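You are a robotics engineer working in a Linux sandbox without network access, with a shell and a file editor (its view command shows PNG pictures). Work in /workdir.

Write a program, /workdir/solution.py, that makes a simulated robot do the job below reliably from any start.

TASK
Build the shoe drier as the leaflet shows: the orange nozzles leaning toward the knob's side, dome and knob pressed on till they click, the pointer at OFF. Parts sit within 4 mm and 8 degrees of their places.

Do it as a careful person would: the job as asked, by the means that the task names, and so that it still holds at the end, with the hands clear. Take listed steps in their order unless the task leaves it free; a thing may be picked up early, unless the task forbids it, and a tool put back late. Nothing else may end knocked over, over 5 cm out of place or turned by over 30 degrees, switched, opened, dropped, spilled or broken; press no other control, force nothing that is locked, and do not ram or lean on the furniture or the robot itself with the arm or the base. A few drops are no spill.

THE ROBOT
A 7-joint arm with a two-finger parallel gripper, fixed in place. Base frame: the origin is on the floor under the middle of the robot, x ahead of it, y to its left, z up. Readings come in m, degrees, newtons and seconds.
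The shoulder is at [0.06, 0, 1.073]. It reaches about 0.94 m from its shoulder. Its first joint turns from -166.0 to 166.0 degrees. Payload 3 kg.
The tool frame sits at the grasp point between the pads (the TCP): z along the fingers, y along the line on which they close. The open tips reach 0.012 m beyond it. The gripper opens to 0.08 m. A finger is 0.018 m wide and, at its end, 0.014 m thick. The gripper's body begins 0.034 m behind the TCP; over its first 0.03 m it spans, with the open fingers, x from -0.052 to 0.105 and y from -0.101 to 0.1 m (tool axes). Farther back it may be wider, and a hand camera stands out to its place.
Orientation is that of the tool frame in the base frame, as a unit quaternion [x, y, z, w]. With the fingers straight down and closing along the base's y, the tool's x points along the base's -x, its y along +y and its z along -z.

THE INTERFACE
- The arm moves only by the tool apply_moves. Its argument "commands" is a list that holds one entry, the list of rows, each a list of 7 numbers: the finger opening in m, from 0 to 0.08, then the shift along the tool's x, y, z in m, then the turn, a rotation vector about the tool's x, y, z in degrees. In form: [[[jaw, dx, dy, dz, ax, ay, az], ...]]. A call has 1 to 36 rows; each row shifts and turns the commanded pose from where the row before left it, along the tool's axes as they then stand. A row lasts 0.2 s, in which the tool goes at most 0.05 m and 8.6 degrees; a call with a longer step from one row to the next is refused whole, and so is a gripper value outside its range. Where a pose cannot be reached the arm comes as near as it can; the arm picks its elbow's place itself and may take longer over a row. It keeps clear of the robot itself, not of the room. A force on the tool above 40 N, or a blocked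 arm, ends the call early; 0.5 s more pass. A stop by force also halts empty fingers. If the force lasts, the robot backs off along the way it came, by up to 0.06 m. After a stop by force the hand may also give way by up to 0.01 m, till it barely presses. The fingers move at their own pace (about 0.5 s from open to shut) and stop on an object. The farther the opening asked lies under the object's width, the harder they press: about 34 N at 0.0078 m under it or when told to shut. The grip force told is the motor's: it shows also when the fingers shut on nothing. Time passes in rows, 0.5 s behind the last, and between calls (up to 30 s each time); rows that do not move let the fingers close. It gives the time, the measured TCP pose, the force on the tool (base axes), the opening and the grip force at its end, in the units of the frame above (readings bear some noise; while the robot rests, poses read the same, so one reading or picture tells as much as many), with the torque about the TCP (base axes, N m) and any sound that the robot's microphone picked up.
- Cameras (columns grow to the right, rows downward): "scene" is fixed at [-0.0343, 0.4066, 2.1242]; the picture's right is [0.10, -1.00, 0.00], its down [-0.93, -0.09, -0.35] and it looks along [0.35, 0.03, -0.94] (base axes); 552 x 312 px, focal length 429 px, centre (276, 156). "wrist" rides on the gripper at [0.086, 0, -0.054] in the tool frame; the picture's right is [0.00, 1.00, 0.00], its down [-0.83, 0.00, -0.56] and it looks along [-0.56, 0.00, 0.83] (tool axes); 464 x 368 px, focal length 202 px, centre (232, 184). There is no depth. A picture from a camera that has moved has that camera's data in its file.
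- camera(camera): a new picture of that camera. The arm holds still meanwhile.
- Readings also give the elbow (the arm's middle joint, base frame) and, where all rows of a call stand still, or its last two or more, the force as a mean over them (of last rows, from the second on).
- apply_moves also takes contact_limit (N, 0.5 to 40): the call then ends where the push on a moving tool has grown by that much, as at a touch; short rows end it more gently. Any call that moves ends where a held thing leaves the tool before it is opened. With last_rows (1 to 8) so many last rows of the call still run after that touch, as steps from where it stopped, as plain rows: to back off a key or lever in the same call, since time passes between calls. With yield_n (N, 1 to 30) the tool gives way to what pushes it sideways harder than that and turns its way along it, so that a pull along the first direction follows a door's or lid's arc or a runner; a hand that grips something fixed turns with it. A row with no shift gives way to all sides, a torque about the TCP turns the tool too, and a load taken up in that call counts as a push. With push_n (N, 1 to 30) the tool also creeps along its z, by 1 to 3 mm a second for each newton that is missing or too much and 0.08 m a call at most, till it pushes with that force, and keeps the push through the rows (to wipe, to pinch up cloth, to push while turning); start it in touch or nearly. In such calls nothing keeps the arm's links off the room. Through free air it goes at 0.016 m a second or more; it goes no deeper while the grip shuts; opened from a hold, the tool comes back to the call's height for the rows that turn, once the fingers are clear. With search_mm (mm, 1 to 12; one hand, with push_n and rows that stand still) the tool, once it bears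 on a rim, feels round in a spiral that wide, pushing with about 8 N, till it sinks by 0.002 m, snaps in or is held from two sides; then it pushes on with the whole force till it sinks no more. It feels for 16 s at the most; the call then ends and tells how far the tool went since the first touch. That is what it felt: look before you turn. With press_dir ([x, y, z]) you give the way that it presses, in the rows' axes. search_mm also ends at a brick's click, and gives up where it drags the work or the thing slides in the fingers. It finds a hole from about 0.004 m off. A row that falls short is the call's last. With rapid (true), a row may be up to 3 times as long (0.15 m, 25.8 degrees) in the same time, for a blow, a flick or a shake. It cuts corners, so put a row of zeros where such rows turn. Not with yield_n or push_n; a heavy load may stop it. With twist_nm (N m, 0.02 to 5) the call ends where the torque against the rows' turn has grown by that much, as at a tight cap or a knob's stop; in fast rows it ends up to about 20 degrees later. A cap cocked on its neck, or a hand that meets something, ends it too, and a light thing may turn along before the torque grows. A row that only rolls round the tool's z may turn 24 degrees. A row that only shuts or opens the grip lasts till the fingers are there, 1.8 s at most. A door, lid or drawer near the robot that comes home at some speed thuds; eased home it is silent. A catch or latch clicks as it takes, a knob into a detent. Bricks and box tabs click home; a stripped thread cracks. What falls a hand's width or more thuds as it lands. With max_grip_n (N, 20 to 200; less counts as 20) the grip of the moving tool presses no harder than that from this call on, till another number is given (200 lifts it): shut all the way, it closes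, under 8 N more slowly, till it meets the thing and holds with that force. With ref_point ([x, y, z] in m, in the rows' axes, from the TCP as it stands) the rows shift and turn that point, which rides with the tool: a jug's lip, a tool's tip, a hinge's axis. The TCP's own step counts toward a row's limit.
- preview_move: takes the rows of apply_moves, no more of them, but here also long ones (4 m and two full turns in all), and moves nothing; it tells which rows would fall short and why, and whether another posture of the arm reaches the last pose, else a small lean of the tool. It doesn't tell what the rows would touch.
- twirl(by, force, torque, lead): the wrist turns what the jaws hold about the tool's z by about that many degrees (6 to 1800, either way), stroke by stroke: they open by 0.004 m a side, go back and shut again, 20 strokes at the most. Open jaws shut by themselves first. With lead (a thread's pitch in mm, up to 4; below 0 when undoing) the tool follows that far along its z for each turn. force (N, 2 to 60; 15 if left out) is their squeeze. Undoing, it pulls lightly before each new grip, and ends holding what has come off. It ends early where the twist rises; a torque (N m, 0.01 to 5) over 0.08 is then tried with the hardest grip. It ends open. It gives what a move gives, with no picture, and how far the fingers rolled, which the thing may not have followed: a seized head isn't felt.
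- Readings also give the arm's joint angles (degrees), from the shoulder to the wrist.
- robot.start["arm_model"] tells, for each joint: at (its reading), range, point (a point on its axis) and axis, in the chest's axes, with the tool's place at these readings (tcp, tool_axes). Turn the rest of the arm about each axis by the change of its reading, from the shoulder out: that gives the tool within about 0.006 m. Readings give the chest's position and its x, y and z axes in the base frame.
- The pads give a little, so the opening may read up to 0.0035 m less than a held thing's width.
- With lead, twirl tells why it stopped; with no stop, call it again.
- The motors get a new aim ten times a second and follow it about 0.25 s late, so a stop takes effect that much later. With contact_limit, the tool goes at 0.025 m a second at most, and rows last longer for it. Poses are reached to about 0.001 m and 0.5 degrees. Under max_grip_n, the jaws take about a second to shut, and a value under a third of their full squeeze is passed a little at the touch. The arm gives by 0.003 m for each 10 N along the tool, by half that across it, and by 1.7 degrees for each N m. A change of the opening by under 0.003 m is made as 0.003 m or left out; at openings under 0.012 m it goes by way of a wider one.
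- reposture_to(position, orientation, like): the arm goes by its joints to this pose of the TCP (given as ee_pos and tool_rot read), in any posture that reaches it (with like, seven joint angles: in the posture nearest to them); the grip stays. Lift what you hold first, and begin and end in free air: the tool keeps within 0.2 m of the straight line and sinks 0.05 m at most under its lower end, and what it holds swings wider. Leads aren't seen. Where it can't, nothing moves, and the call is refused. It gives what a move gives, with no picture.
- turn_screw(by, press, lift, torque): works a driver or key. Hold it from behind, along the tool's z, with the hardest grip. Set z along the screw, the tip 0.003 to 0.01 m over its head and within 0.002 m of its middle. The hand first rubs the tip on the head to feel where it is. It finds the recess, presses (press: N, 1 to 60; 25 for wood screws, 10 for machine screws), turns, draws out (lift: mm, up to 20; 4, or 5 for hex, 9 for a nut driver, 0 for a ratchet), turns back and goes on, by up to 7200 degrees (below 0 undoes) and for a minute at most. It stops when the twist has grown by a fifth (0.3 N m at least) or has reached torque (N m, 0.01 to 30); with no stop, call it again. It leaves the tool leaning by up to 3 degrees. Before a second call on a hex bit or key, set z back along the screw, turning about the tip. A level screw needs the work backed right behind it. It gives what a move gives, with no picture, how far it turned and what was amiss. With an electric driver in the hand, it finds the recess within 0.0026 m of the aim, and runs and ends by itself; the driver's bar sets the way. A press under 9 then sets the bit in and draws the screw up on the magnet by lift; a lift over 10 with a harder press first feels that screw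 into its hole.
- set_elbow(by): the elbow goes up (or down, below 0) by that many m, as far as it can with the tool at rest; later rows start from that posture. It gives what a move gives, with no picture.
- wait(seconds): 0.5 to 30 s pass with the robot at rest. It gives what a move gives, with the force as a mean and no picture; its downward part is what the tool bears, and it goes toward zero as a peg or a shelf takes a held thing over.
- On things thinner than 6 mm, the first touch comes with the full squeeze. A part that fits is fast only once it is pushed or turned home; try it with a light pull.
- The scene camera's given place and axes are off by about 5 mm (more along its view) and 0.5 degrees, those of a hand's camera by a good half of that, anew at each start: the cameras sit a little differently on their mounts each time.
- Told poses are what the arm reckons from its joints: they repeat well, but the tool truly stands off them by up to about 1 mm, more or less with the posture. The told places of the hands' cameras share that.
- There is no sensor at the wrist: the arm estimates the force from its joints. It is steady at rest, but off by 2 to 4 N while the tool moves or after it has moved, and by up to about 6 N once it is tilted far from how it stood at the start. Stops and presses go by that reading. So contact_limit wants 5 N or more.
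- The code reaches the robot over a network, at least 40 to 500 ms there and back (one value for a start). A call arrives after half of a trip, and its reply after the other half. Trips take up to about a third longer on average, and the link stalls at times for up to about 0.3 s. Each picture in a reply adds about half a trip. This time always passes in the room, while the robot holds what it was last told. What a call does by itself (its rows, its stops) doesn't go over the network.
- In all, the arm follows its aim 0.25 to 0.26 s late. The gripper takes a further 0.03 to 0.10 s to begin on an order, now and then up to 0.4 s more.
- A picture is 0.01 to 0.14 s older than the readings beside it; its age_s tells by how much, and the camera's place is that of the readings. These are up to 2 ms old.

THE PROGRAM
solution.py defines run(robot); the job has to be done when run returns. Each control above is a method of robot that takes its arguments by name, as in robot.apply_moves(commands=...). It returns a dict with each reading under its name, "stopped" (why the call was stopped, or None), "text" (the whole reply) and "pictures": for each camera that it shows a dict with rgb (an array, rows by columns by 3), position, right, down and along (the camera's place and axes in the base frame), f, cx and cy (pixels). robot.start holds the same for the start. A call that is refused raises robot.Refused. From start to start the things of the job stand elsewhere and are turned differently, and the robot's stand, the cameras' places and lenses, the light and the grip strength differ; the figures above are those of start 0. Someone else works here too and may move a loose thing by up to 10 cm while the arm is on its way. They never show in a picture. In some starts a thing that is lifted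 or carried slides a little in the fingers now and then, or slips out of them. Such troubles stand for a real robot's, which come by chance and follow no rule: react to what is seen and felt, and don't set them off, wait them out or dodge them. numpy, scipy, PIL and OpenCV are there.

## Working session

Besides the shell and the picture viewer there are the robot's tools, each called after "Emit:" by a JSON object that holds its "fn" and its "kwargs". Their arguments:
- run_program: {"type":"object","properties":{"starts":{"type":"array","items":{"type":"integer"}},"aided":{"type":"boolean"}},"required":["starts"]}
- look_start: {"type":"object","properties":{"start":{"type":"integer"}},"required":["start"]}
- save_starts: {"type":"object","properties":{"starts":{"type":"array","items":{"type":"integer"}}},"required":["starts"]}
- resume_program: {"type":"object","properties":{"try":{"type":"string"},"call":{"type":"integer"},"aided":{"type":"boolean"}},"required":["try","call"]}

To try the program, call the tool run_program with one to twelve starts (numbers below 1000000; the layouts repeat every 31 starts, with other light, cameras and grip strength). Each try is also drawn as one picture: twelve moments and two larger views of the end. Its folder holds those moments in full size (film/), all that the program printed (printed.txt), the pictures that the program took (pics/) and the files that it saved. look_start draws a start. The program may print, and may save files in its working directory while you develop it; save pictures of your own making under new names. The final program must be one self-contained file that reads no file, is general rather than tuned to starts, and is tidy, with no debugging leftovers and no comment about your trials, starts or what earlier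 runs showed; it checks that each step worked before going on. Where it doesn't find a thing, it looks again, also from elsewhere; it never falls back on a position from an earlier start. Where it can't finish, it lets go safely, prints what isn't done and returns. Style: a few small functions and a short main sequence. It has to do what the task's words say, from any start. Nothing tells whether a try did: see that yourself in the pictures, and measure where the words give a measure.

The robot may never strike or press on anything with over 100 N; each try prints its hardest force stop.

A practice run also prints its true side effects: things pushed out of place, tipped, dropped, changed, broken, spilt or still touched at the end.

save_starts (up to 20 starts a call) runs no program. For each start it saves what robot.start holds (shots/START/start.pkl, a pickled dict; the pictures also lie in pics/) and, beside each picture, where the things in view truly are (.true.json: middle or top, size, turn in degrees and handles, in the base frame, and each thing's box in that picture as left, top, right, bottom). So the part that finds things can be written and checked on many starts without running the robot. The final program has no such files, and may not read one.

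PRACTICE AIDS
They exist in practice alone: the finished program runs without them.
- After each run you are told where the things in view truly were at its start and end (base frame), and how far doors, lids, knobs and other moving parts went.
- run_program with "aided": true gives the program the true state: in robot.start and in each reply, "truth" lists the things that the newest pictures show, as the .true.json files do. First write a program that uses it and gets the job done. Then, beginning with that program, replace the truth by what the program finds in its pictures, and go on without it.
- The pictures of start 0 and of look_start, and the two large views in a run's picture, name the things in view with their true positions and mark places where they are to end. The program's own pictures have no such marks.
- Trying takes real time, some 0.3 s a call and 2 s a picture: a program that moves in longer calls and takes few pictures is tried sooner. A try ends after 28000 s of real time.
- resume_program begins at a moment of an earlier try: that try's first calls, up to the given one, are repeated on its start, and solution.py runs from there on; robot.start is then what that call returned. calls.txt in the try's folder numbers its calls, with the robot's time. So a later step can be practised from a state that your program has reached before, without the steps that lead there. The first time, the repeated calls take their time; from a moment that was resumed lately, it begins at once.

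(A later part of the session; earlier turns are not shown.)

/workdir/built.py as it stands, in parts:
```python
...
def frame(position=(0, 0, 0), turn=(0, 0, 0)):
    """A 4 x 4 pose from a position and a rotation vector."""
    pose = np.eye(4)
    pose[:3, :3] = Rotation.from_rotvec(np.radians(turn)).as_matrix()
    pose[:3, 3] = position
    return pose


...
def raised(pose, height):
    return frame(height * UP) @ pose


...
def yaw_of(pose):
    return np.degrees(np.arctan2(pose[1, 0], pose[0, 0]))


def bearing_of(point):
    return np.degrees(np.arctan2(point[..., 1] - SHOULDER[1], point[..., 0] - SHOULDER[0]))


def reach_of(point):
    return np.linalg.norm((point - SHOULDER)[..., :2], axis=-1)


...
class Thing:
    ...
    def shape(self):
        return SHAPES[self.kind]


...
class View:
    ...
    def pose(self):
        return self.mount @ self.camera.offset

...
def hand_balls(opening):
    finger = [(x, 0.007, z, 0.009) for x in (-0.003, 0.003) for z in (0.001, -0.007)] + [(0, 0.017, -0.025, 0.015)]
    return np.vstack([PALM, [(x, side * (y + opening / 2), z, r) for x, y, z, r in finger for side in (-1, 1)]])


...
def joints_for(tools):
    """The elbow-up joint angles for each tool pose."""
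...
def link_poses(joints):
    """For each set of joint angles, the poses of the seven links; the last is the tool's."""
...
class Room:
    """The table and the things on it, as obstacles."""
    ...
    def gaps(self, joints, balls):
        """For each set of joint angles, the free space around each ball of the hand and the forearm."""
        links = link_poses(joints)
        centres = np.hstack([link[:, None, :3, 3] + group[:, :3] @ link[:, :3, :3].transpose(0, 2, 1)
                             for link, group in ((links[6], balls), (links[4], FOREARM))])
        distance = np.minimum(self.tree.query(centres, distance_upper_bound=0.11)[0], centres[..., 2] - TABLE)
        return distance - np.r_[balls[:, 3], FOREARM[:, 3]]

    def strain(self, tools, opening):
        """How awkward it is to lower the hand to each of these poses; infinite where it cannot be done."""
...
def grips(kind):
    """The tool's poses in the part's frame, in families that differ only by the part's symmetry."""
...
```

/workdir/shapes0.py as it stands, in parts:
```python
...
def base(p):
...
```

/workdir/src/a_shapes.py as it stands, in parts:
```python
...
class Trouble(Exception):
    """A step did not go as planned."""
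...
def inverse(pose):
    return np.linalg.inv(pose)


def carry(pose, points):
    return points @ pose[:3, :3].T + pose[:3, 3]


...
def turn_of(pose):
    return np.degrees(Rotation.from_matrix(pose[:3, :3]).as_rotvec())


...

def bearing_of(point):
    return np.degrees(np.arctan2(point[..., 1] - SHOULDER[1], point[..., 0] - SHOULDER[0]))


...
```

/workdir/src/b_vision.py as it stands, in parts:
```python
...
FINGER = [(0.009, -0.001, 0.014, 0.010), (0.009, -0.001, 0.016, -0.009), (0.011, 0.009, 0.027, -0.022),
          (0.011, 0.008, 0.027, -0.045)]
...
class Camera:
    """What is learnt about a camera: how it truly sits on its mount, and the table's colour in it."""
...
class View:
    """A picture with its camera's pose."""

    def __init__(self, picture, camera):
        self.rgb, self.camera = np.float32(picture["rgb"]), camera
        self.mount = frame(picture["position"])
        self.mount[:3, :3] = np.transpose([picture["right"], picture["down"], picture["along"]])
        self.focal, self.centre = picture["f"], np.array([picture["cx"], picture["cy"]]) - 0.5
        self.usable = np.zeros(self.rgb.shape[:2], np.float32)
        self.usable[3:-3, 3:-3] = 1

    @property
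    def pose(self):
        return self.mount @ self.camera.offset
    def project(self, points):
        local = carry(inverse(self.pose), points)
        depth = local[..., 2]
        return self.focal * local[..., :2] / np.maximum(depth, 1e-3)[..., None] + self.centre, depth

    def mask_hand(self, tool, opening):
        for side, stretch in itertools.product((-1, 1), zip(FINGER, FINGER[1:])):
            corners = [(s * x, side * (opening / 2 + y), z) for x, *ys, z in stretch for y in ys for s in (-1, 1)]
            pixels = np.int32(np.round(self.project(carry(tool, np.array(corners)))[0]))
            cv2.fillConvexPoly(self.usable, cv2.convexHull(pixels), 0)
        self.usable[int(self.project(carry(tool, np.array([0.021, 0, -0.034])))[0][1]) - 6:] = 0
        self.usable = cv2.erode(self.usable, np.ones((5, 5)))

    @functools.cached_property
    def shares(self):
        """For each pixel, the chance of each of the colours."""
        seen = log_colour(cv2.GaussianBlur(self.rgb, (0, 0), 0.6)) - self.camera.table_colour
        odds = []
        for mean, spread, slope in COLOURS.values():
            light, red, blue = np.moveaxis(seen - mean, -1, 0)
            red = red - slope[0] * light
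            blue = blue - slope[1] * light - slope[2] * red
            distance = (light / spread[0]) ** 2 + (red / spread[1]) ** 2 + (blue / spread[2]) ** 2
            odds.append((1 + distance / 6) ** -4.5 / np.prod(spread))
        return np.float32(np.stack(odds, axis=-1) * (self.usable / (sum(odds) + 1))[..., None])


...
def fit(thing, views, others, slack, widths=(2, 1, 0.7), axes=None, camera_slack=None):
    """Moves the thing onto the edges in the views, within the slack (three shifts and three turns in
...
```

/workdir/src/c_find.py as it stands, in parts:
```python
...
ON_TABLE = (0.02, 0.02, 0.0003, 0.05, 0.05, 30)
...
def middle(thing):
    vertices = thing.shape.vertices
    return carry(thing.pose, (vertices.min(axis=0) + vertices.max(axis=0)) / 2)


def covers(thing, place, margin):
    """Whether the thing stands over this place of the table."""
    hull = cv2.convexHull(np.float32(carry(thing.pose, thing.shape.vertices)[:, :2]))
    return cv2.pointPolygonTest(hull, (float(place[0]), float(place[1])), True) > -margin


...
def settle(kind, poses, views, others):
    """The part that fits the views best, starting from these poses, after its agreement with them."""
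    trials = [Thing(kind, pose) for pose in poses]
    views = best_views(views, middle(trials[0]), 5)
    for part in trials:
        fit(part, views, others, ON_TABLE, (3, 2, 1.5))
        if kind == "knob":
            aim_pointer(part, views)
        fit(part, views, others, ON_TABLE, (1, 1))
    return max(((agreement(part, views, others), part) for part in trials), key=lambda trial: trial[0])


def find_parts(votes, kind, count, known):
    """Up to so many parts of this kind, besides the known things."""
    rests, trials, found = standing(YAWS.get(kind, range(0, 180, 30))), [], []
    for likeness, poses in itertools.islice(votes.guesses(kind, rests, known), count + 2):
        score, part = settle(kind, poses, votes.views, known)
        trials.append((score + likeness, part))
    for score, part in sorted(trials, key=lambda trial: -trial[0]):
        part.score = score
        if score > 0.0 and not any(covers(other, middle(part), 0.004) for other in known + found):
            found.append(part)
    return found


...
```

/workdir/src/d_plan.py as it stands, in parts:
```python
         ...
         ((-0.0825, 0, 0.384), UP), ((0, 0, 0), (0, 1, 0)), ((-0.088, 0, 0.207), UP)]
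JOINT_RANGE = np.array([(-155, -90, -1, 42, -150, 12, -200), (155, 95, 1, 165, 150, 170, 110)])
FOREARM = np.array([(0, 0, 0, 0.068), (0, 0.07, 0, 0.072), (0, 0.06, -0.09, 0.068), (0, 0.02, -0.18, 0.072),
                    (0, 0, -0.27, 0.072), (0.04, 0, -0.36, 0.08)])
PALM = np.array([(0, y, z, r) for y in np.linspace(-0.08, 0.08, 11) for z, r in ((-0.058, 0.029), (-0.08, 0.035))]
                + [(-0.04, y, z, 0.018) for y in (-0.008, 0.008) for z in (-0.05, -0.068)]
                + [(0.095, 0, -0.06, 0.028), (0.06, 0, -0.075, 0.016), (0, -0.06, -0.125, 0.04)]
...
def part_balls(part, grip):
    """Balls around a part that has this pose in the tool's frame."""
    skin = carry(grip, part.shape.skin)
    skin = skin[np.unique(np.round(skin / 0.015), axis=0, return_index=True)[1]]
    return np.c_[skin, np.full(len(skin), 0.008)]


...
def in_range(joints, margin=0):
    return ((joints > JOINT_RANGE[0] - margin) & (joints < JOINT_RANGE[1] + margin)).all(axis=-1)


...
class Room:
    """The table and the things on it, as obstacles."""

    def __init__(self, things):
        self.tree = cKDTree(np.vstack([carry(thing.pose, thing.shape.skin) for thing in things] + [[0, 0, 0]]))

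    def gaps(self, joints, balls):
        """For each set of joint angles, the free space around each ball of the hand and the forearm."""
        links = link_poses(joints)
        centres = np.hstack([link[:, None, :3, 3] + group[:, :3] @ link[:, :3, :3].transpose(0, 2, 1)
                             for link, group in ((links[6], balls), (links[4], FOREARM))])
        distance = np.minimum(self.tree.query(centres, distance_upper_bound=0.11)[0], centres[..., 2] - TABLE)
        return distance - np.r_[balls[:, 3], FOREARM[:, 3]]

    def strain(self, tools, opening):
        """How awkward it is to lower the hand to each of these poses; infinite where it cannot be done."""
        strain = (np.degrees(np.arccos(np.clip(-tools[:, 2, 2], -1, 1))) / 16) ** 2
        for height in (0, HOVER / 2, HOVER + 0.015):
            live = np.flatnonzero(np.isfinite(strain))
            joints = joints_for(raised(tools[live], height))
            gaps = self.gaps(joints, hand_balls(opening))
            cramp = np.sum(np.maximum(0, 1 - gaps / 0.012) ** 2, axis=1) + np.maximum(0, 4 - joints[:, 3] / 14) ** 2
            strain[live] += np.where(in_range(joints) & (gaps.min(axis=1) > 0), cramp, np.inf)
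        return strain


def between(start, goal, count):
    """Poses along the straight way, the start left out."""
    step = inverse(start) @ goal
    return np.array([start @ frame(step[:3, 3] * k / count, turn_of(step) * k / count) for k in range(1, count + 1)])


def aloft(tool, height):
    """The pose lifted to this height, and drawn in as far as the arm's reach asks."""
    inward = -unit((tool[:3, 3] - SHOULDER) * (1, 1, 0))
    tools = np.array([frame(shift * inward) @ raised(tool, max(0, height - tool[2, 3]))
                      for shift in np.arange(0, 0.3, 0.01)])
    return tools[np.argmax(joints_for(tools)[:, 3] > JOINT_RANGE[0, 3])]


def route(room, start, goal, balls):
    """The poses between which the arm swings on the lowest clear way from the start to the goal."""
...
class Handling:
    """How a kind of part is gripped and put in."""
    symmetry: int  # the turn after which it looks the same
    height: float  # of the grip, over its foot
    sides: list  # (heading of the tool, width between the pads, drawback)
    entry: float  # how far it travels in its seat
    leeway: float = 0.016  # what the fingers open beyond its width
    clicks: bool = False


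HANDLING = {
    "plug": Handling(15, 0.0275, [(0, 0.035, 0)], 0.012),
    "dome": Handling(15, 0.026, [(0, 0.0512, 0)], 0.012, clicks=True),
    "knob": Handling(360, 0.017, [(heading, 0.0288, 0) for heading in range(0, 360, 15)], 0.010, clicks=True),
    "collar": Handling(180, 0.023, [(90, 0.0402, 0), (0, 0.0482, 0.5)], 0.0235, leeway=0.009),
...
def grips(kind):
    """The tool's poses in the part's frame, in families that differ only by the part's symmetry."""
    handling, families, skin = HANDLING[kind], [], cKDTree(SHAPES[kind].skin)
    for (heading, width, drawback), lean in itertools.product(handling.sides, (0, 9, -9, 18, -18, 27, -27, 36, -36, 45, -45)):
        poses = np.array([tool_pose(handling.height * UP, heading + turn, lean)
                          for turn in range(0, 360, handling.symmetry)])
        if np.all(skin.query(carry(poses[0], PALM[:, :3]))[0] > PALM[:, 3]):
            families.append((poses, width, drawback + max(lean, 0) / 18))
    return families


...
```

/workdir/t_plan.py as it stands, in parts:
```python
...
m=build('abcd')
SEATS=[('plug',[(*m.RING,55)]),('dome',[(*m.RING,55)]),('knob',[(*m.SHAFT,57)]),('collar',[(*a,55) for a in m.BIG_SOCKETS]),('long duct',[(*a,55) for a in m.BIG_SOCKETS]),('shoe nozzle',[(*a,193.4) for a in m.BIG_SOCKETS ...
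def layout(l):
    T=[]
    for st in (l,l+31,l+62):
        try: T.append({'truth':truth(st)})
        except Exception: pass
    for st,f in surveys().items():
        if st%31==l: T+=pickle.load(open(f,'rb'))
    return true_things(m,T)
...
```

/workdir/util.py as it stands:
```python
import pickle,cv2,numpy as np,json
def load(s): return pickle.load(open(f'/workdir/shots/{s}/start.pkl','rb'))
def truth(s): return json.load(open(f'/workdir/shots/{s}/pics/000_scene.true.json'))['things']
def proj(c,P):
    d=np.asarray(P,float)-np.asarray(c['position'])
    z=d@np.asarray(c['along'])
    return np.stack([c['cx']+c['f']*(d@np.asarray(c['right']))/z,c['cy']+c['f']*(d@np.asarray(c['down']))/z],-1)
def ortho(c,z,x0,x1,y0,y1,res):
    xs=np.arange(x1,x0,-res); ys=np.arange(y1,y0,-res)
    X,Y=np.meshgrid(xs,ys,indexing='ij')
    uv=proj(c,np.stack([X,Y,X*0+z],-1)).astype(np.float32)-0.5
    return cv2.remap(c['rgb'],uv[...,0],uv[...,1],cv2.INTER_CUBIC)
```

View /workdir/v/a.png

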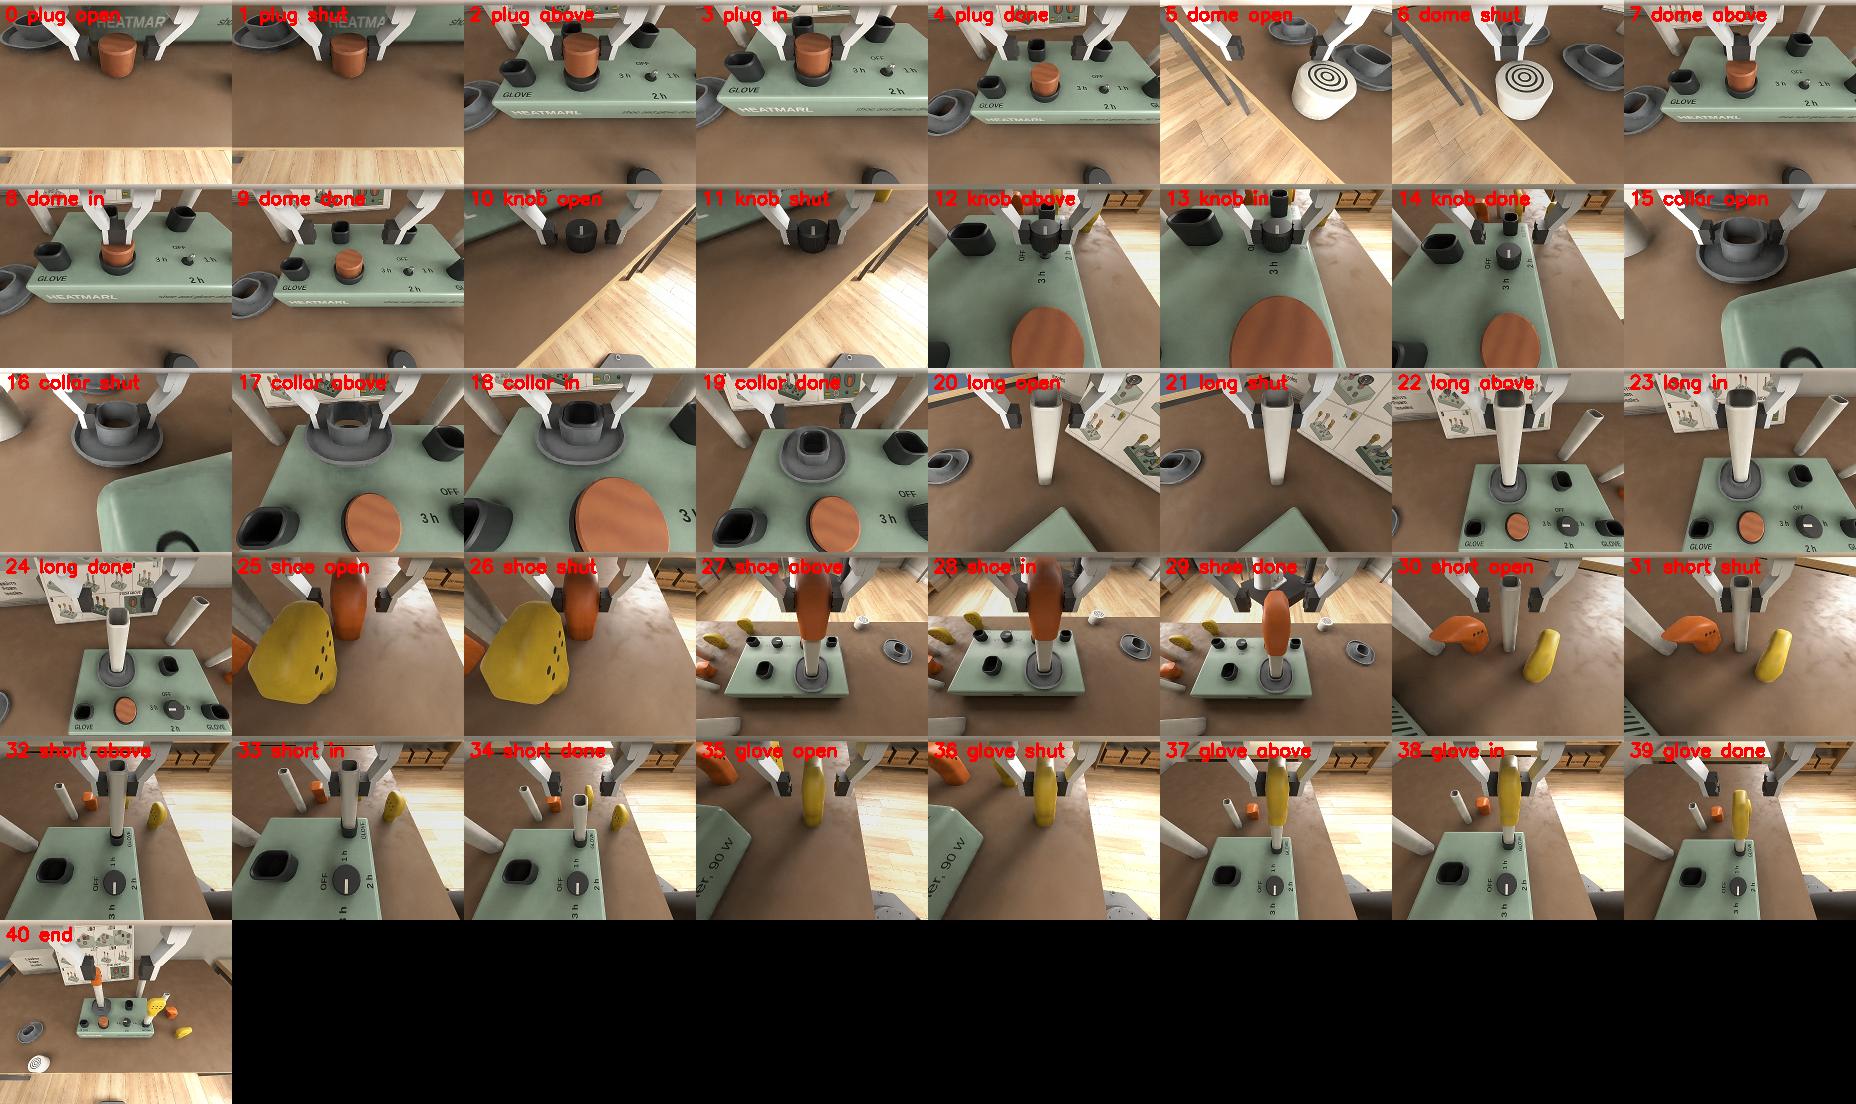

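```bash
cd /workdir && cat > t_seat.py <<'E'
from t_plan import *
def one(l):
    T=layout(l); base=[t for t in T if t.kind=='base'][0]; line=f'{l} r{m.reach_of(base.pose[:3,3]):.2f} y{(m.yaw_of(base.pose)-m.bearing_of(base.pose[:3,3])+90+180)%360-180:.0f}'
    for kind,seats in SEATS:
        seats=[base.pose@m.frame(np.array(s)/1000) for s in seats]; parts=[t for t in T if t.kind==kind]
        def solo(pose,room):
            return min(d+room.strain(pose@P,w+m.HANDLING[kind].leeway).min() for P,w,d in m.grips(kind))
        pk=[solo(p.pose,m.Room([t for t in T if t is not p])) for p in parts]
        st=[]
        while seats and parts:
            p=parts.pop(); room=m.Room([t for t in T if t is not p])
            c=[solo(s,room) for s in seats]; i=int(np.argmax(c)); st.append(c[i]); p.pose=seats.pop(i)
        if max(pk+st)>3: line+=f' | {kind} pick {np.round(pk,0)} seat {np.round(st,0)}'
    return line
if __name__=='__main__':
    import multiprocessing as mp
    with mp.Pool(2) as p:
        for l in p.imap(one,range(31)): print(l,flush=True)
E
export OMP_NUM_THREADS=1 OPENBLAS_NUM_THREADS=1; time python t_seat.py
```

```text
0 r0.71 y-89 | shoe nozzle pick [inf  0.] seat [0. 0.] | short duct pick [ 0. inf] seat [inf  0.] | glove nozzle pick [0. 0.] seat [inf  0.]
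1 r0.70 y150 | short duct pick [ 2. inf] seat [6. 0.] | glove nozzle pick [0. 0.] seat [4. 0.]
2 r0.70 y95 | collar pick [inf  0.] seat [1. 1.] | short duct pick [0. 3.] seat [inf  0.] | glove nozzle pick [0. 0.] seat [inf  0.]
3 r0.65 y167 | knob pick [4.] seat [0.] | collar pick [ 0. inf] seat [1. 1.] | long duct pick [0. 7.] seat [0. 0.] | short duct pick [inf  3.] seat [0. 0.]
4 r0.64 y-96 | long duct pick [6. 0.] seat [0. 0.]
5 r0.62 y13 | long duct pick [0. 4.] seat [0. 0.] | shoe nozzle pick [7. 0.] seat [0. 0.] | short duct pick [ 0. inf] seat [0. 0.]
6 r0.70 y83 | long duct pick [3. 0.] seat [0. 0.] | short duct pick [7. 0.] seat [inf  0.]
7 r0.59 y6
8 r0.61 y9 | long duct pick [6. 0.] seat [0. 0.]
9 r0.57 y3
10 r0.65 y159
11 r0.61 y7 | long duct pick [inf  0.] seat [0. 0.] | shoe nozzle pick [inf  0.] seat [0. 0.]
12 r0.68 y-4 | collar pick [inf  0.] seat [1. 1.]
13 r0.72 y76 | short duct pick [0. 0.] seat [inf  0.] | glove nozzle pick [1. 0.] seat [inf  0.]
14 r0.63 y-6 | collar pick [0. 5.] seat [1. 1.] | long duct pick [0. 4.] seat [0. 0.] | shoe nozzle pick [4. 0.] seat [0. 0.]
15 r0.60 y14 | shoe nozzle pick [inf  0.] seat [0. 0.] | short duct pick [inf  5.] seat [0. 0.]
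16 r0.57 y159
17 r0.61 y-16
18 r0.59 y-11 | long duct pick [4. 1.] seat [0. 0.]
19 r0.67 y179 | shoe nozzle pick [12.  1.] seat [0. 0.]
20 r0.63 y82
21 r0.59 y-99 | shoe nozzle pick [inf  0.] seat [0. 0.]
22 r0.62 y-88 | knob pick [4.] seat [0.] | short duct pick [inf  0.] seat [0. 0.]
23 r0.75 y-178 | knob pick [inf] seat [1.] | shoe nozzle pick [ 0. inf] seat [0. 0.] | short duct pick [0. 0.] seat [6. 6.] | glove nozzle pick [0. 0.] seat [8. 7.]
24 r0.63 y4 | collar pick [5. 0.] seat [1. 1.] | short duct pick [2. 3.] seat [0. 0.]
25 r0.62 y164 | long duct pick [8. 0.] seat [0. 0.]
26 r0.56 y-1 | shoe nozzle pick [inf  1.] seat [0. 0.]
27 r0.63 y9 | knob pick [6.] seat [0.] | short duct pick [ 0. inf] seat [0. 0.]
28 r0.62 y101
29 r0.62 y1 | long duct pick [ 1. inf] seat [0. 0.]
30 r0.47 y-5
real	1m12.449s
user	2m19.101s
sys	0m0.182s
```

```bash
cd /workdir && cat > t_seat2.py <<'E'
from t_plan import *
import pickle
print([ (j['range']) for j in pickle.load(open('shots/0/start.pkl','rb'))['arm_model']['joints']] if 'joints' in pickle.load(open('shots/0/start.pkl','rb'))['arm_model'] else pickle.load(open('shots/0/start.pkl','rb'))['arm_model'])
for l in (0,2,6,13):
    T=layout(l); base=[t for t in T if t.kind=='base'][0]
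    for kind,seats in SEATS:
        seats=[base.pose@m.frame(np.array(s)/1000) for s in seats]; parts=[t for t in T if t.kind==kind]
        seats.sort(key=lambda s:m.reach_of(s[:3,3]))
        while seats and parts:
            p=parts.pop(); s=seats.pop()
            if kind in('short duct','glove nozzle') and len(seats)==1:
                room=m.Room([t for t in T if t is not p]); print(l,kind,'reach',m.reach_of(s[:3,3]).round(3))
                for P,w,d in m.grips(kind):
                    for t in s@P:
                        J=m.joints_for(np.array([m.raised(t,h) for h in (0,.0225,.06)])); g=room.gaps(J,m.hand_balls(w+.016))
                        ok=np.linalg.norm(m.link_poses(J)[6][:,:3,3]-np.array([m.raised(t,h) for h in (0,.0225,.06)])[:,:3,3],axis=1)
                        if ok[0]<.002 and g.min()>-.012: print('   w',w,'lean %.0f'%np.degrees(np.arcsin(t[2,0])),'head %.0f'%((m.yaw_of(t)+180-m.bearing_of(t[:3,3])+180)%360-180),J[0].round(0),J[:,3].round(0),(g.min(1)*1000).round(0),g.argmin(1),g.shape[1])
            p.pose=s
E
export OMP_NUM_THREADS=1 OPENBLAS_NUM_THREADS=1; time python t_seat2.py
```

```text
{'at': [22.22, -36.25, 0.5, 148.34, 0.31, 67.84, 22.48], 'range': [[-164.0, 164.0], [-99.0, 99.0], [-164.0, 164.0], [6.0, 174.0], [-164.0, 164.0], [-33.0, 179.0], [-209.0, 119.0]], 'point': [[0.06, 0.0, 0.0], [0.06, 0.0, 0.0], [-0.113, -0.0707, 0.2548], [-0.0517, -0.0448, 0.3036], [0.3056, 0.1036, 0.2357], [0.3056, 0.1036, 0.2357], [0.387, 0.1373, 0.1288]], 'axis': [[0.0, 0.0, 1.0], [-0.3781, 0.9258, 0.0], [-0.5474, -0.2236, 0.8065], [-0.3846, 0.9231, -0.0051], [0.8561, 0.3546, -0.3761], [-0.3827, 0.9239, -0.0001], [0.0013, 0.0004, -1.0]], 'slides': [False, False, False, False, False, False, False], 'tcp': [0.3871, 0.1374, 0.0288], 'tool_axes': [[-1.0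, -0.0004, -0.0013], [-0.0004, 1.0, 0.0004], [0.0013, 0.0004, -1.0]]}
0 short duct reach 0.828
   w 0.018 lean -9 head -3 [49. 65.  0. 47. -1. 60.  3.] [47. 46. 44.] [-11.  -5.   8.] [28  1  2] 49
   w 0.018 lean 9 head 177 [  49.   65.    0.   47.   -1.   60. -177.] [47. 46. 44.] [-4. -5.  8.] [21 21 18] 49
0 glove nozzle reach 0.828
   w 0.0202 lean -9 head -3 [49. 62.  0. 45. -1. 64.  3.] [45. 43. 37.] [ 3. 12. 37.] [1 0 4] 49
   w 0.0202 lean 9 head 177 [  49.   62.    0.   45.   -1.   64. -177.] [45. 43. 37.] [ 3. 12. 36.] [21 20 24] 49
   w 0.0202 lean -18 head -3 [49. 52.  0. 65. -1. 45.  4.] [65. 64. 62.] [-9.  3. 30.] [1 0 4] 49
   w 0.0202 lean 18 head 177 [  49.   52.    0.   65.   -1.   45. -176.] [65. 64. 62.] [-9.  3. 30.] [21 20 24] 49
2 short duct reach 0.826
   w 0.018 lean -9 head 8 [48. 64.  0. 48.  2. 59. -9.] [48. 48. 46.] [-4. -5.  8.] [21 21 18] 49
   w 0.018 lean 9 head -172 [  48.   64.    0.   48.    2.   59. -189.] [48. 48. 46.] [-10.  -5.   8.] [28  1  2] 49
2 glove nozzle reach 0.826
   w 0.0202 lean -9 head 8 [48. 61.  0. 47.  1. 64. -9.] [47. 45. 40.] [ 3. 12. 37.] [21 20 18] 49
   w 0.0202 lean 9 head -172 [  48.   61.    0.   47.    1.   64. -189.] [47. 45. 40.] [ 3. 12. 35.] [ 1  0 22] 49
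   w 0.0202 lean -18 head 8 [ 48.  52.   0.  65.   4.  45. -11.] [65. 65. 63.] [-9.  3. 30.] [21 20 18] 49
   w 0.0202 lean 18 head -172 [  48.   52.    0.   65.    4.   45. -191.] [65. 65. 63.] [-9.  3. 29.] [ 1  0 22] 49
6 short duct reach 0.812
   w 0.018 lean -9 head -2 [35. 58.  0. 58. -0. 54.  2.] [58. 58. 57.] [-4. -5.  8.] [21 21 18] 49
   w 0.018 lean 9 head 178 [  35.   58.    0.   58.   -0.   54. -178.] [58. 58. 57.] [-10.  -5.   8.] [28  1  2] 49
6 glove nozzle reach 0.812
   w 0.0202 lean -9 head -2 [35. 55.  0. 57. -0. 59.  2.] [57. 56. 53.] [ 3. 12. 37.] [21 20 18] 49
   w 0.0202 lean 9 head 178 [  35.   55.    0.   57.   -0.   59. -178.] [57. 56. 53.] [ 3. 12. 35.] [ 1  0 22] 49
   w 0.0202 lean -18 head -2 [35. 48.  0. 72. -1. 42.  3.] [72. 71. 70.] [-9.  3. 30.] [21 20 18] 49
   w 0.0202 lean 18 head 178 [  35.   48.    0.   72.   -1.   42. -177.] [72. 71. 70.] [-9.  3. 29.] [ 1  0 22] 49
13 short duct reach 0.828
   w 0.018 lean -9 head -8 [41. 65.  0. 46. -2. 60.  9.] [46. 46. 44.] [-4. -5.  8.] [21 21 18] 49
   w 0.018 lean 9 head 172 [  41.   65.    0.   46.   -2.   60. -171.] [46. 46. 44.] [-10.  -5.   8.] [28  1  2] 49
13 glove nozzle reach 0.828
   w 0.0202 lean -9 head -8 [41. 62.  0. 44. -1. 65.  9.] [44. 42. 35.] [ 3. 12. 37.] [21 20 18] 49
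   w 0.0202 lean 9 head 172 [  41.   62.    0.   44.   -1.   65. -171.] [44. 42. 35.] [ 3. 12. 35.] [ 1  0 22] 49
   w 0.0202 lean -18 head -8 [42. 53.  0. 64. -4. 45. 11.] [64. 63. 62.] [-9.  3. 30.] [21 20 18] 49
   w 0.0202 lean 18 head 172 [  42.   53.    0.   64.   -4.   45. -169.] [64. 63. 62.] [-9.  3. 29.] [ 1  0 22] 49
real	0m1.301s
user	0m1.165s
sys	0m0.045s
```

```bash
cd /workdir && python - <<'E'
import re
def sub(path,a,b,n=1):
    s=open(path).read(); assert s.count(a)>=1,(path,a); open(path,'w').write(s.replace(a,b) if n==0 else s.replace(a,b,n))
# views carry the hand's pose, masks are made lazily
sub('src/b_vision.py','''    """A picture with its camera's pose."""

    def __init__(self, picture, camera):
        self.rgb, self.camera = np.float32(picture["rgb"]), camera
''','''    """A picture with its camera's pose and, for the wrist camera, the tool's pose and opening."""

    def __init__(self, picture, camera, tool=None, opening=None):
        self.rgb, self.camera, self.tool, self.opening = np.float32(picture["rgb"]), camera, tool, opening
''')
sub('src/b_vision.py','''        self.usable = np.zeros(self.rgb.shape[:2], np.float32)
        self.usable[3:-3, 3:-3] = 1
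''','')
s=open('src/b_vision.py').read()
i=s.index('    def mask_hand'); j=s.index('    @functools.cached_property\n    def shares')
s=s[:i]+'''    @functools.cached_property
    def usable(self):
        """The pixels that the hand does not cover."""
        mask = np.pad(np.ones(np.subtract(self.rgb.shape[:2], 6), np.float32), 3)
        if self.tool is not None:
            for side, stretch in itertools.product((-1, 1), zip(FINGER, FINGER[1:])):
                corners = [(s * x, side * (self.opening / 2 + y), z) for x, *ys, z in stretch for y in ys for s in (-1, 1)]
                pixels = np.int32(np.round(self.project(carry(self.tool, np.array(corners)))[0]))
                cv2.fillConvexPoly(mask, cv2.convexHull(pixels), 0)
            mask[int(self.project(carry(self.tool, np.array([0.021, 0, -0.034])))[0][1]) - 6:] = 0
        return cv2.erode(mask, np.ones((5, 5)))

'''+s[j:]
open('src/b_vision.py','w').write(s)

sub('src/c_find.py','''    for score, part in sorted(trials, key=lambda trial: -trial[0]):
        part.score = score
        if score > 0.0 and not any(covers(other, middle(part), 0.004) for other in known + found):
            found.append(part)
    return found
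''','''    for score, part in sorted(trials, key=lambda trial: -trial[0]):
        if score > 0.45 and not any(covers(other, middle(part), 0.004) for other in known + found):
            found.append(part)
    return found[:count]
''')
sub('src/c_find.py','''    for part in trials:
        fit(part, views, others, ON_TABLE, (3, 2, 1.5))
''','''    near = views[0].project(middle(trials[0]))[1] < 0.22
    for part in trials:
        fit(part, views, others, ON_TABLE, (6, 4) * int(near) + (3, 2, 1.5))
''')
sub('src/d_plan.py','(-155, -90, -1, 42, -150, 12, -200)','(-155, -90, -1, 34, -150, 12, -200)')
sub('src/d_plan.py','''PALM = np.array([(0, y, z, r) for y in np.linspace(-0.08, 0.08, 11) for z, r in ((-0.058, 0.029), (-0.08, 0.035))]
''','''PALM = np.array([(0, y, z, r - taper * y * y) for y in np.linspace(-0.084, 0.084, 13)
                 for z, r, taper in ((-0.057, 0.029, 0.6), (-0.08, 0.035, 1.2))]
''')
sub('src/d_plan.py','in_range(joints) & (gaps.min(axis=1) > 0)','in_range(joints) & (gaps.min(axis=1) > -0.002)')
sub('src/d_plan.py','> JOINT_RANGE[0, 3])]','> JOINT_RANGE[0, 3] + 10)]')
sub('src/d_plan.py','for turn in range(0, 360, handling.symmetry)])','for turn in range(0, 360, max(handling.symmetry, 15))])')
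sub('src/d_plan.py','''    leeway: float = 0.016  # what the fingers open beyond its width
''','''    push: float = 10  # the least force that it is pressed home with
    leeway: float = 0.016  # what the fingers open beyond its width
''')
sub('src/d_plan.py','Handling(15, 0.0275, [(0, 0.035, 0)], 0.012)','Handling(1, 0.0275, [(0, 0.035, 0)], 0.012, push=28)')
sub('src/d_plan.py','Handling(15, 0.026, [(0, 0.0512, 0)], 0.012, clicks=True)','Handling(1, 0.026, [(0, 0.0512, 0)], 0.012, push=28, clicks=True)')
sub('src/d_plan.py','range(0, 360, 15)], 0.010, clicks=True)','range(0, 360, 15)], 0.010, push=28, clicks=True)')
E
cat > src/e_hand.py <<'E'


# ---------------------------------------------------------------- the hand

class Hand:
    """The arm with its gripper and its camera. A part that it holds moves along in the model."""

    def __init__(self, robot):
        self.robot, self.camera = robot, Camera()
        self.opening, self.part, self.grip, self.width, self.clicked = 0.08, None, None, 0.08, False
        self.read(robot.start)

    def read(self, reply):
        self.pose = frame(reply["ee_pos"])
        self.pose[:3, :3] = Rotation.from_quat(reply["tool_rot"]).as_matrix()
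        self.width, self.stopped = reply["grip_width"], reply["stopped"]
        self.clicked |= any(sound in str(reply.get("heard")) for sound in ("snap", "click"))
        if self.part:
            self.part.pose = self.pose @ self.grip
            if self.width < 0.008:
                kind, self.part = self.part.kind, None
                raise Trouble(f"the {kind} slipped out of the fingers")

    def send(self, steps, **options):
        rows = [[float(value) for value in (self.opening, *step[:3, 3], *turn_of(step))] for step in steps]
        for first in range(0, len(rows), 36):
            self.read(self.robot.apply_moves(commands=[rows[first:first + 36]], **options))
            if self.stopped:
                break

    def steps(self, goal, stride):
        whole = inverse(self.pose) @ goal
        count = 1 + int(max(np.linalg.norm(whole[:3, 3]) / stride, np.linalg.norm(turn_of(whole)) / 7))
        poses = between(self.pose, goal, count)
        return list(inverse(np.array([self.pose, *poses[:-1]])) @ poses)

    def move(self, goal, stride=0.04):
        """Goes straight to the goal through free air, and comes to rest."""
        self.send(self.steps(goal, stride) + [frame()])
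        if self.stopped:
            raise Trouble("the arm was stopped on its way")

    def feel(self, goal, force, stride=0.005):
        """Goes toward the goal until something resists with this force; tells whether it did."""
        self.send(self.steps(goal, stride), contact_limit=force)
        return bool(self.stopped)

    def search(self):
        """Feels around for the opening of a seat on whose rim the part rests."""
        self.send([frame()] * 2, push_n=8, search_mm=4, press_dir=(-self.pose[2, :3]).tolist())

    def travel(self, goal, things):
        """Goes to the goal over the things."""
        balls = hand_balls(max(self.width, self.opening))
        if self.part:
            balls = np.vstack([balls, part_balls(self.part, self.grip)])
        first, last = route(Room(things, self.part), self.pose, goal, balls)
        if not close(first, self.pose, 0.002, 1):
            self.move(first)
        self.read(self.robot.reposture_to(position=last[:3, 3].tolist(), like=joints_for(last[None])[0].tolist(),
                                          orientation=Rotation.from_matrix(last[:3, :3]).as_quat().tolist()))
        if self.stopped:
            raise Trouble("the arm was stopped on its way")
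        self.move(goal)

    def jaws(self, opening):
        self.opening = opening
        self.send([frame()] * 2)

    def hold(self, part, pose):
        self.part, self.grip, part.pose = part, inverse(self.pose) @ pose, pose

    def release(self, opening):
        self.part = None
        self.jaws(opening)

    def look(self):
        return View(self.robot.camera(camera="wrist")["pictures"]["wrist"], self.camera, self.pose, self.width)
E
python - <<'E'
def sub(path,a,b):
    s=open(path).read(); assert s.count(a)==1,(path,a); open(path,'w').write(s.replace(a,b))
sub('/workdir/src/d_plan.py','''    """The table and the things on it, as obstacles."""

    def __init__(self, things):
        self.tree = cKDTree(np.vstack([carry(thing.pose, thing.shape.skin) for thing in things] + [[0, 0, 0]]))
''','''    """The table and the things on it, but for one, as obstacles."""

    def __init__(self, things, but=None):
        skins = [carry(thing.pose, thing.shape.skin) for thing in things if thing is not but]
        self.tree = cKDTree(np.vstack(skins + [np.zeros(3)]))
''')
sub('/workdir/src/a_shapes.py','''def bearing_of(point):''','''def close(pose, other, distance, angle):
    step = inverse(pose) @ other
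    return np.linalg.norm(step[:3, 3]) < distance and np.linalg.norm(turn_of(step)) < angle


def bearing_of(point):''')
E
export OMP_NUM_THREADS=1 OPENBLAS_NUM_THREADS=1; time python t_plan.py
```

```text
[[  20.   10.    0.  100.   30.   60. -100.]
 [  70.   40.    0.   50.  -20.   70.   60.]]
0 n15 pl:1 do:0 kn:1/9 co:1 co:2 lo:0 lo:0 sh:0 sh:99 sh:0 sh:99 gl:0 gl:4/9 t3
1 n15 pl:0 do:0 kn:0 co:1 co:1 lo:1/9 lo:2/18 sh:0 sh:0 sh:1 sh:99 gl:0 gl:3/-9 t3
2 n15 pl:0 do:0 kn:0 co:1 co:99 lo:0 lo:0 sh:0 sh:0 sh:0 sh:99 gl:0 gl:3/9 t3
3 n15 pl:0 do:0 kn:1 co:1 co:99 lo:0 lo:7/36 sh:0 sh:0 sh:3/9 sh:99 gl:0 gl:0 t3
4 n15 pl:0 do:0 kn:1/9 co:1 co:2 lo:0 lo:7/36 sh:0 sh:2/9 sh:0 sh:0 gl:0 gl:0 t3
5 n15 pl:0/9 do:0 kn:0 co:1 co:1 lo:0 lo:3/-18 sh:0 sh:5/27 sh:0 sh:12/45 gl:0 gl:0 t3
6 n15 pl:0 do:0 kn:1/9 co:1 co:1 lo:0 lo:4/27 sh:0 sh:0 sh:0 sh:99 gl:0 gl:1/9 t4
7 n15 pl:0/9 do:0 kn:1/9 co:1 co:1 lo:0 lo:0 sh:0 sh:1 sh:0 sh:0 gl:0 gl:0/9 t3
8 n15 pl:0/9 do:0 kn:1/9 co:1 co:1 lo:0 lo:6/-27 sh:0 sh:0 sh:0 sh:0 gl:0 gl:0 t3
9 n15 pl:1/9 do:0 kn:1/9 co:1 co:2/9 lo:0 lo:0 sh:0 sh:0 sh:0 sh:0 gl:0 gl:0 t3
10 n15 pl:0/9 do:0 kn:1/9 co:1 co:2 lo:0 lo:0 sh:0 sh:0 sh:0 sh:0 gl:0 gl:0 t3
11 n15 pl:0 do:0/9 kn:1/9 co:1 co:2/9 lo:0 lo:99 sh:0 sh:99 sh:0 sh:0 gl:0 gl:0 t3
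12 n15 pl:0 do:0 kn:0 co:1 co:99 lo:0 lo:0 sh:0 sh:0 sh:0 sh:2/18 gl:0 gl:0 t3
13 n15 pl:1/9 do:0 kn:0 co:1 co:3/-9 lo:0 lo:2/18 sh:0 sh:1/9 sh:0 sh:7/-9 gl:0 gl:5/9 t4
14 n15 pl:0 do:0 kn:1 co:1 co:4/18 lo:0 lo:3/18 sh:0 sh:3/18 sh:0 sh:0/9 gl:0 gl:0 t3
15 n15 pl:1/9 do:0/9 kn:0 co:1 co:2 lo:0 lo:0 sh:0 sh:99 sh:2 sh:3/18 gl:0 gl:0 t3
16 n15 pl:0/9 do:0 kn:1/9 co:1 co:2/9 lo:0 lo:3/18 sh:0 sh:0/9 sh:0 sh:0/9 gl:0 gl:0/9 t3
17 n15 pl:0 do:0 kn:1/9 co:1 co:2 lo:0 lo:2/18 sh:0 sh:0 sh:0 sh:0 gl:0 gl:0/9 t3
18 n15 pl:0 do:0 kn:1/9 co:1 co:3/9 lo:1/-9 lo:4/18 sh:0 sh:0 sh:0 sh:0 gl:0 gl:0 t3
19 n15 pl:0 do:0 kn:0 co:1 co:1 lo:0/9 lo:2/9 sh:0 sh:99 sh:0 sh:2/9 gl:0 gl:0 t3
20 n15 pl:1/9 do:0 kn:1/9 co:1 co:1 lo:0 lo:0/9 sh:0 sh:0 sh:0 sh:0 gl:0 gl:0 t3
21 n15 pl:0/9 do:1/9 kn:1/9 co:1 co:2 lo:0 lo:0 sh:0 sh:99 sh:0 sh:0 gl:0 gl:0 t3
22 n14 pl:0 do:0 kn:5/27 co:1 co:1 lo:0 lo:2/18 sh:0 sh:0 sh:0 sh:1 gl:0 gl:0 t3
23 n14 pl:2/18 do:0/9 kn:99 co:1 co:1 lo:0 lo:2/18 sh:0 sh:99 sh:4/9 sh:5/-9 gl:5/9 gl:6/9 t4
24 n14 pl:0 do:0 kn:0 co:1 co:99 lo:0 lo:0 sh:0 sh:0 sh:1/9 sh:1/9 gl:0 gl:0 t3
25 n14 pl:0 do:0 kn:1/9 co:1 co:2/9 lo:0 lo:8/36 sh:0 sh:0 sh:0 sh:0 gl:0 gl:0 t3
26 n14 pl:0 do:0 kn:1/9 co:1 co:2/9 lo:0 lo:0 sh:1/9 sh:99 sh:0 sh:0/9 gl:0 gl:0 t3
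27 n14 pl:0 do:0 kn:9/36 co:1 co:1 lo:1/9 lo:1 sh:0 sh:0 sh:0 sh:16/-45 gl:0 gl:0 t3
28 n14 pl:0 do:0 kn:1/9 co:1 co:1 lo:0 lo:3/-18 sh:0 sh:0 sh:0 sh:2/9 gl:0 gl:0 t3
29 n14 pl:1/-9 do:0 kn:0 co:1 co:1 lo:1/-9 lo:99 sh:0 sh:0 sh:0 sh:0/9 gl:0 gl:0 t3
30 n14 pl:0/9 do:0 kn:1/9 co:1 co:1 lo:0 lo:0 sh:0 sh:1/9 sh:0 sh:0 gl:0 gl:0 t3
real	0m52.602s
user	1m41.791s
sys	0m0.168s
```

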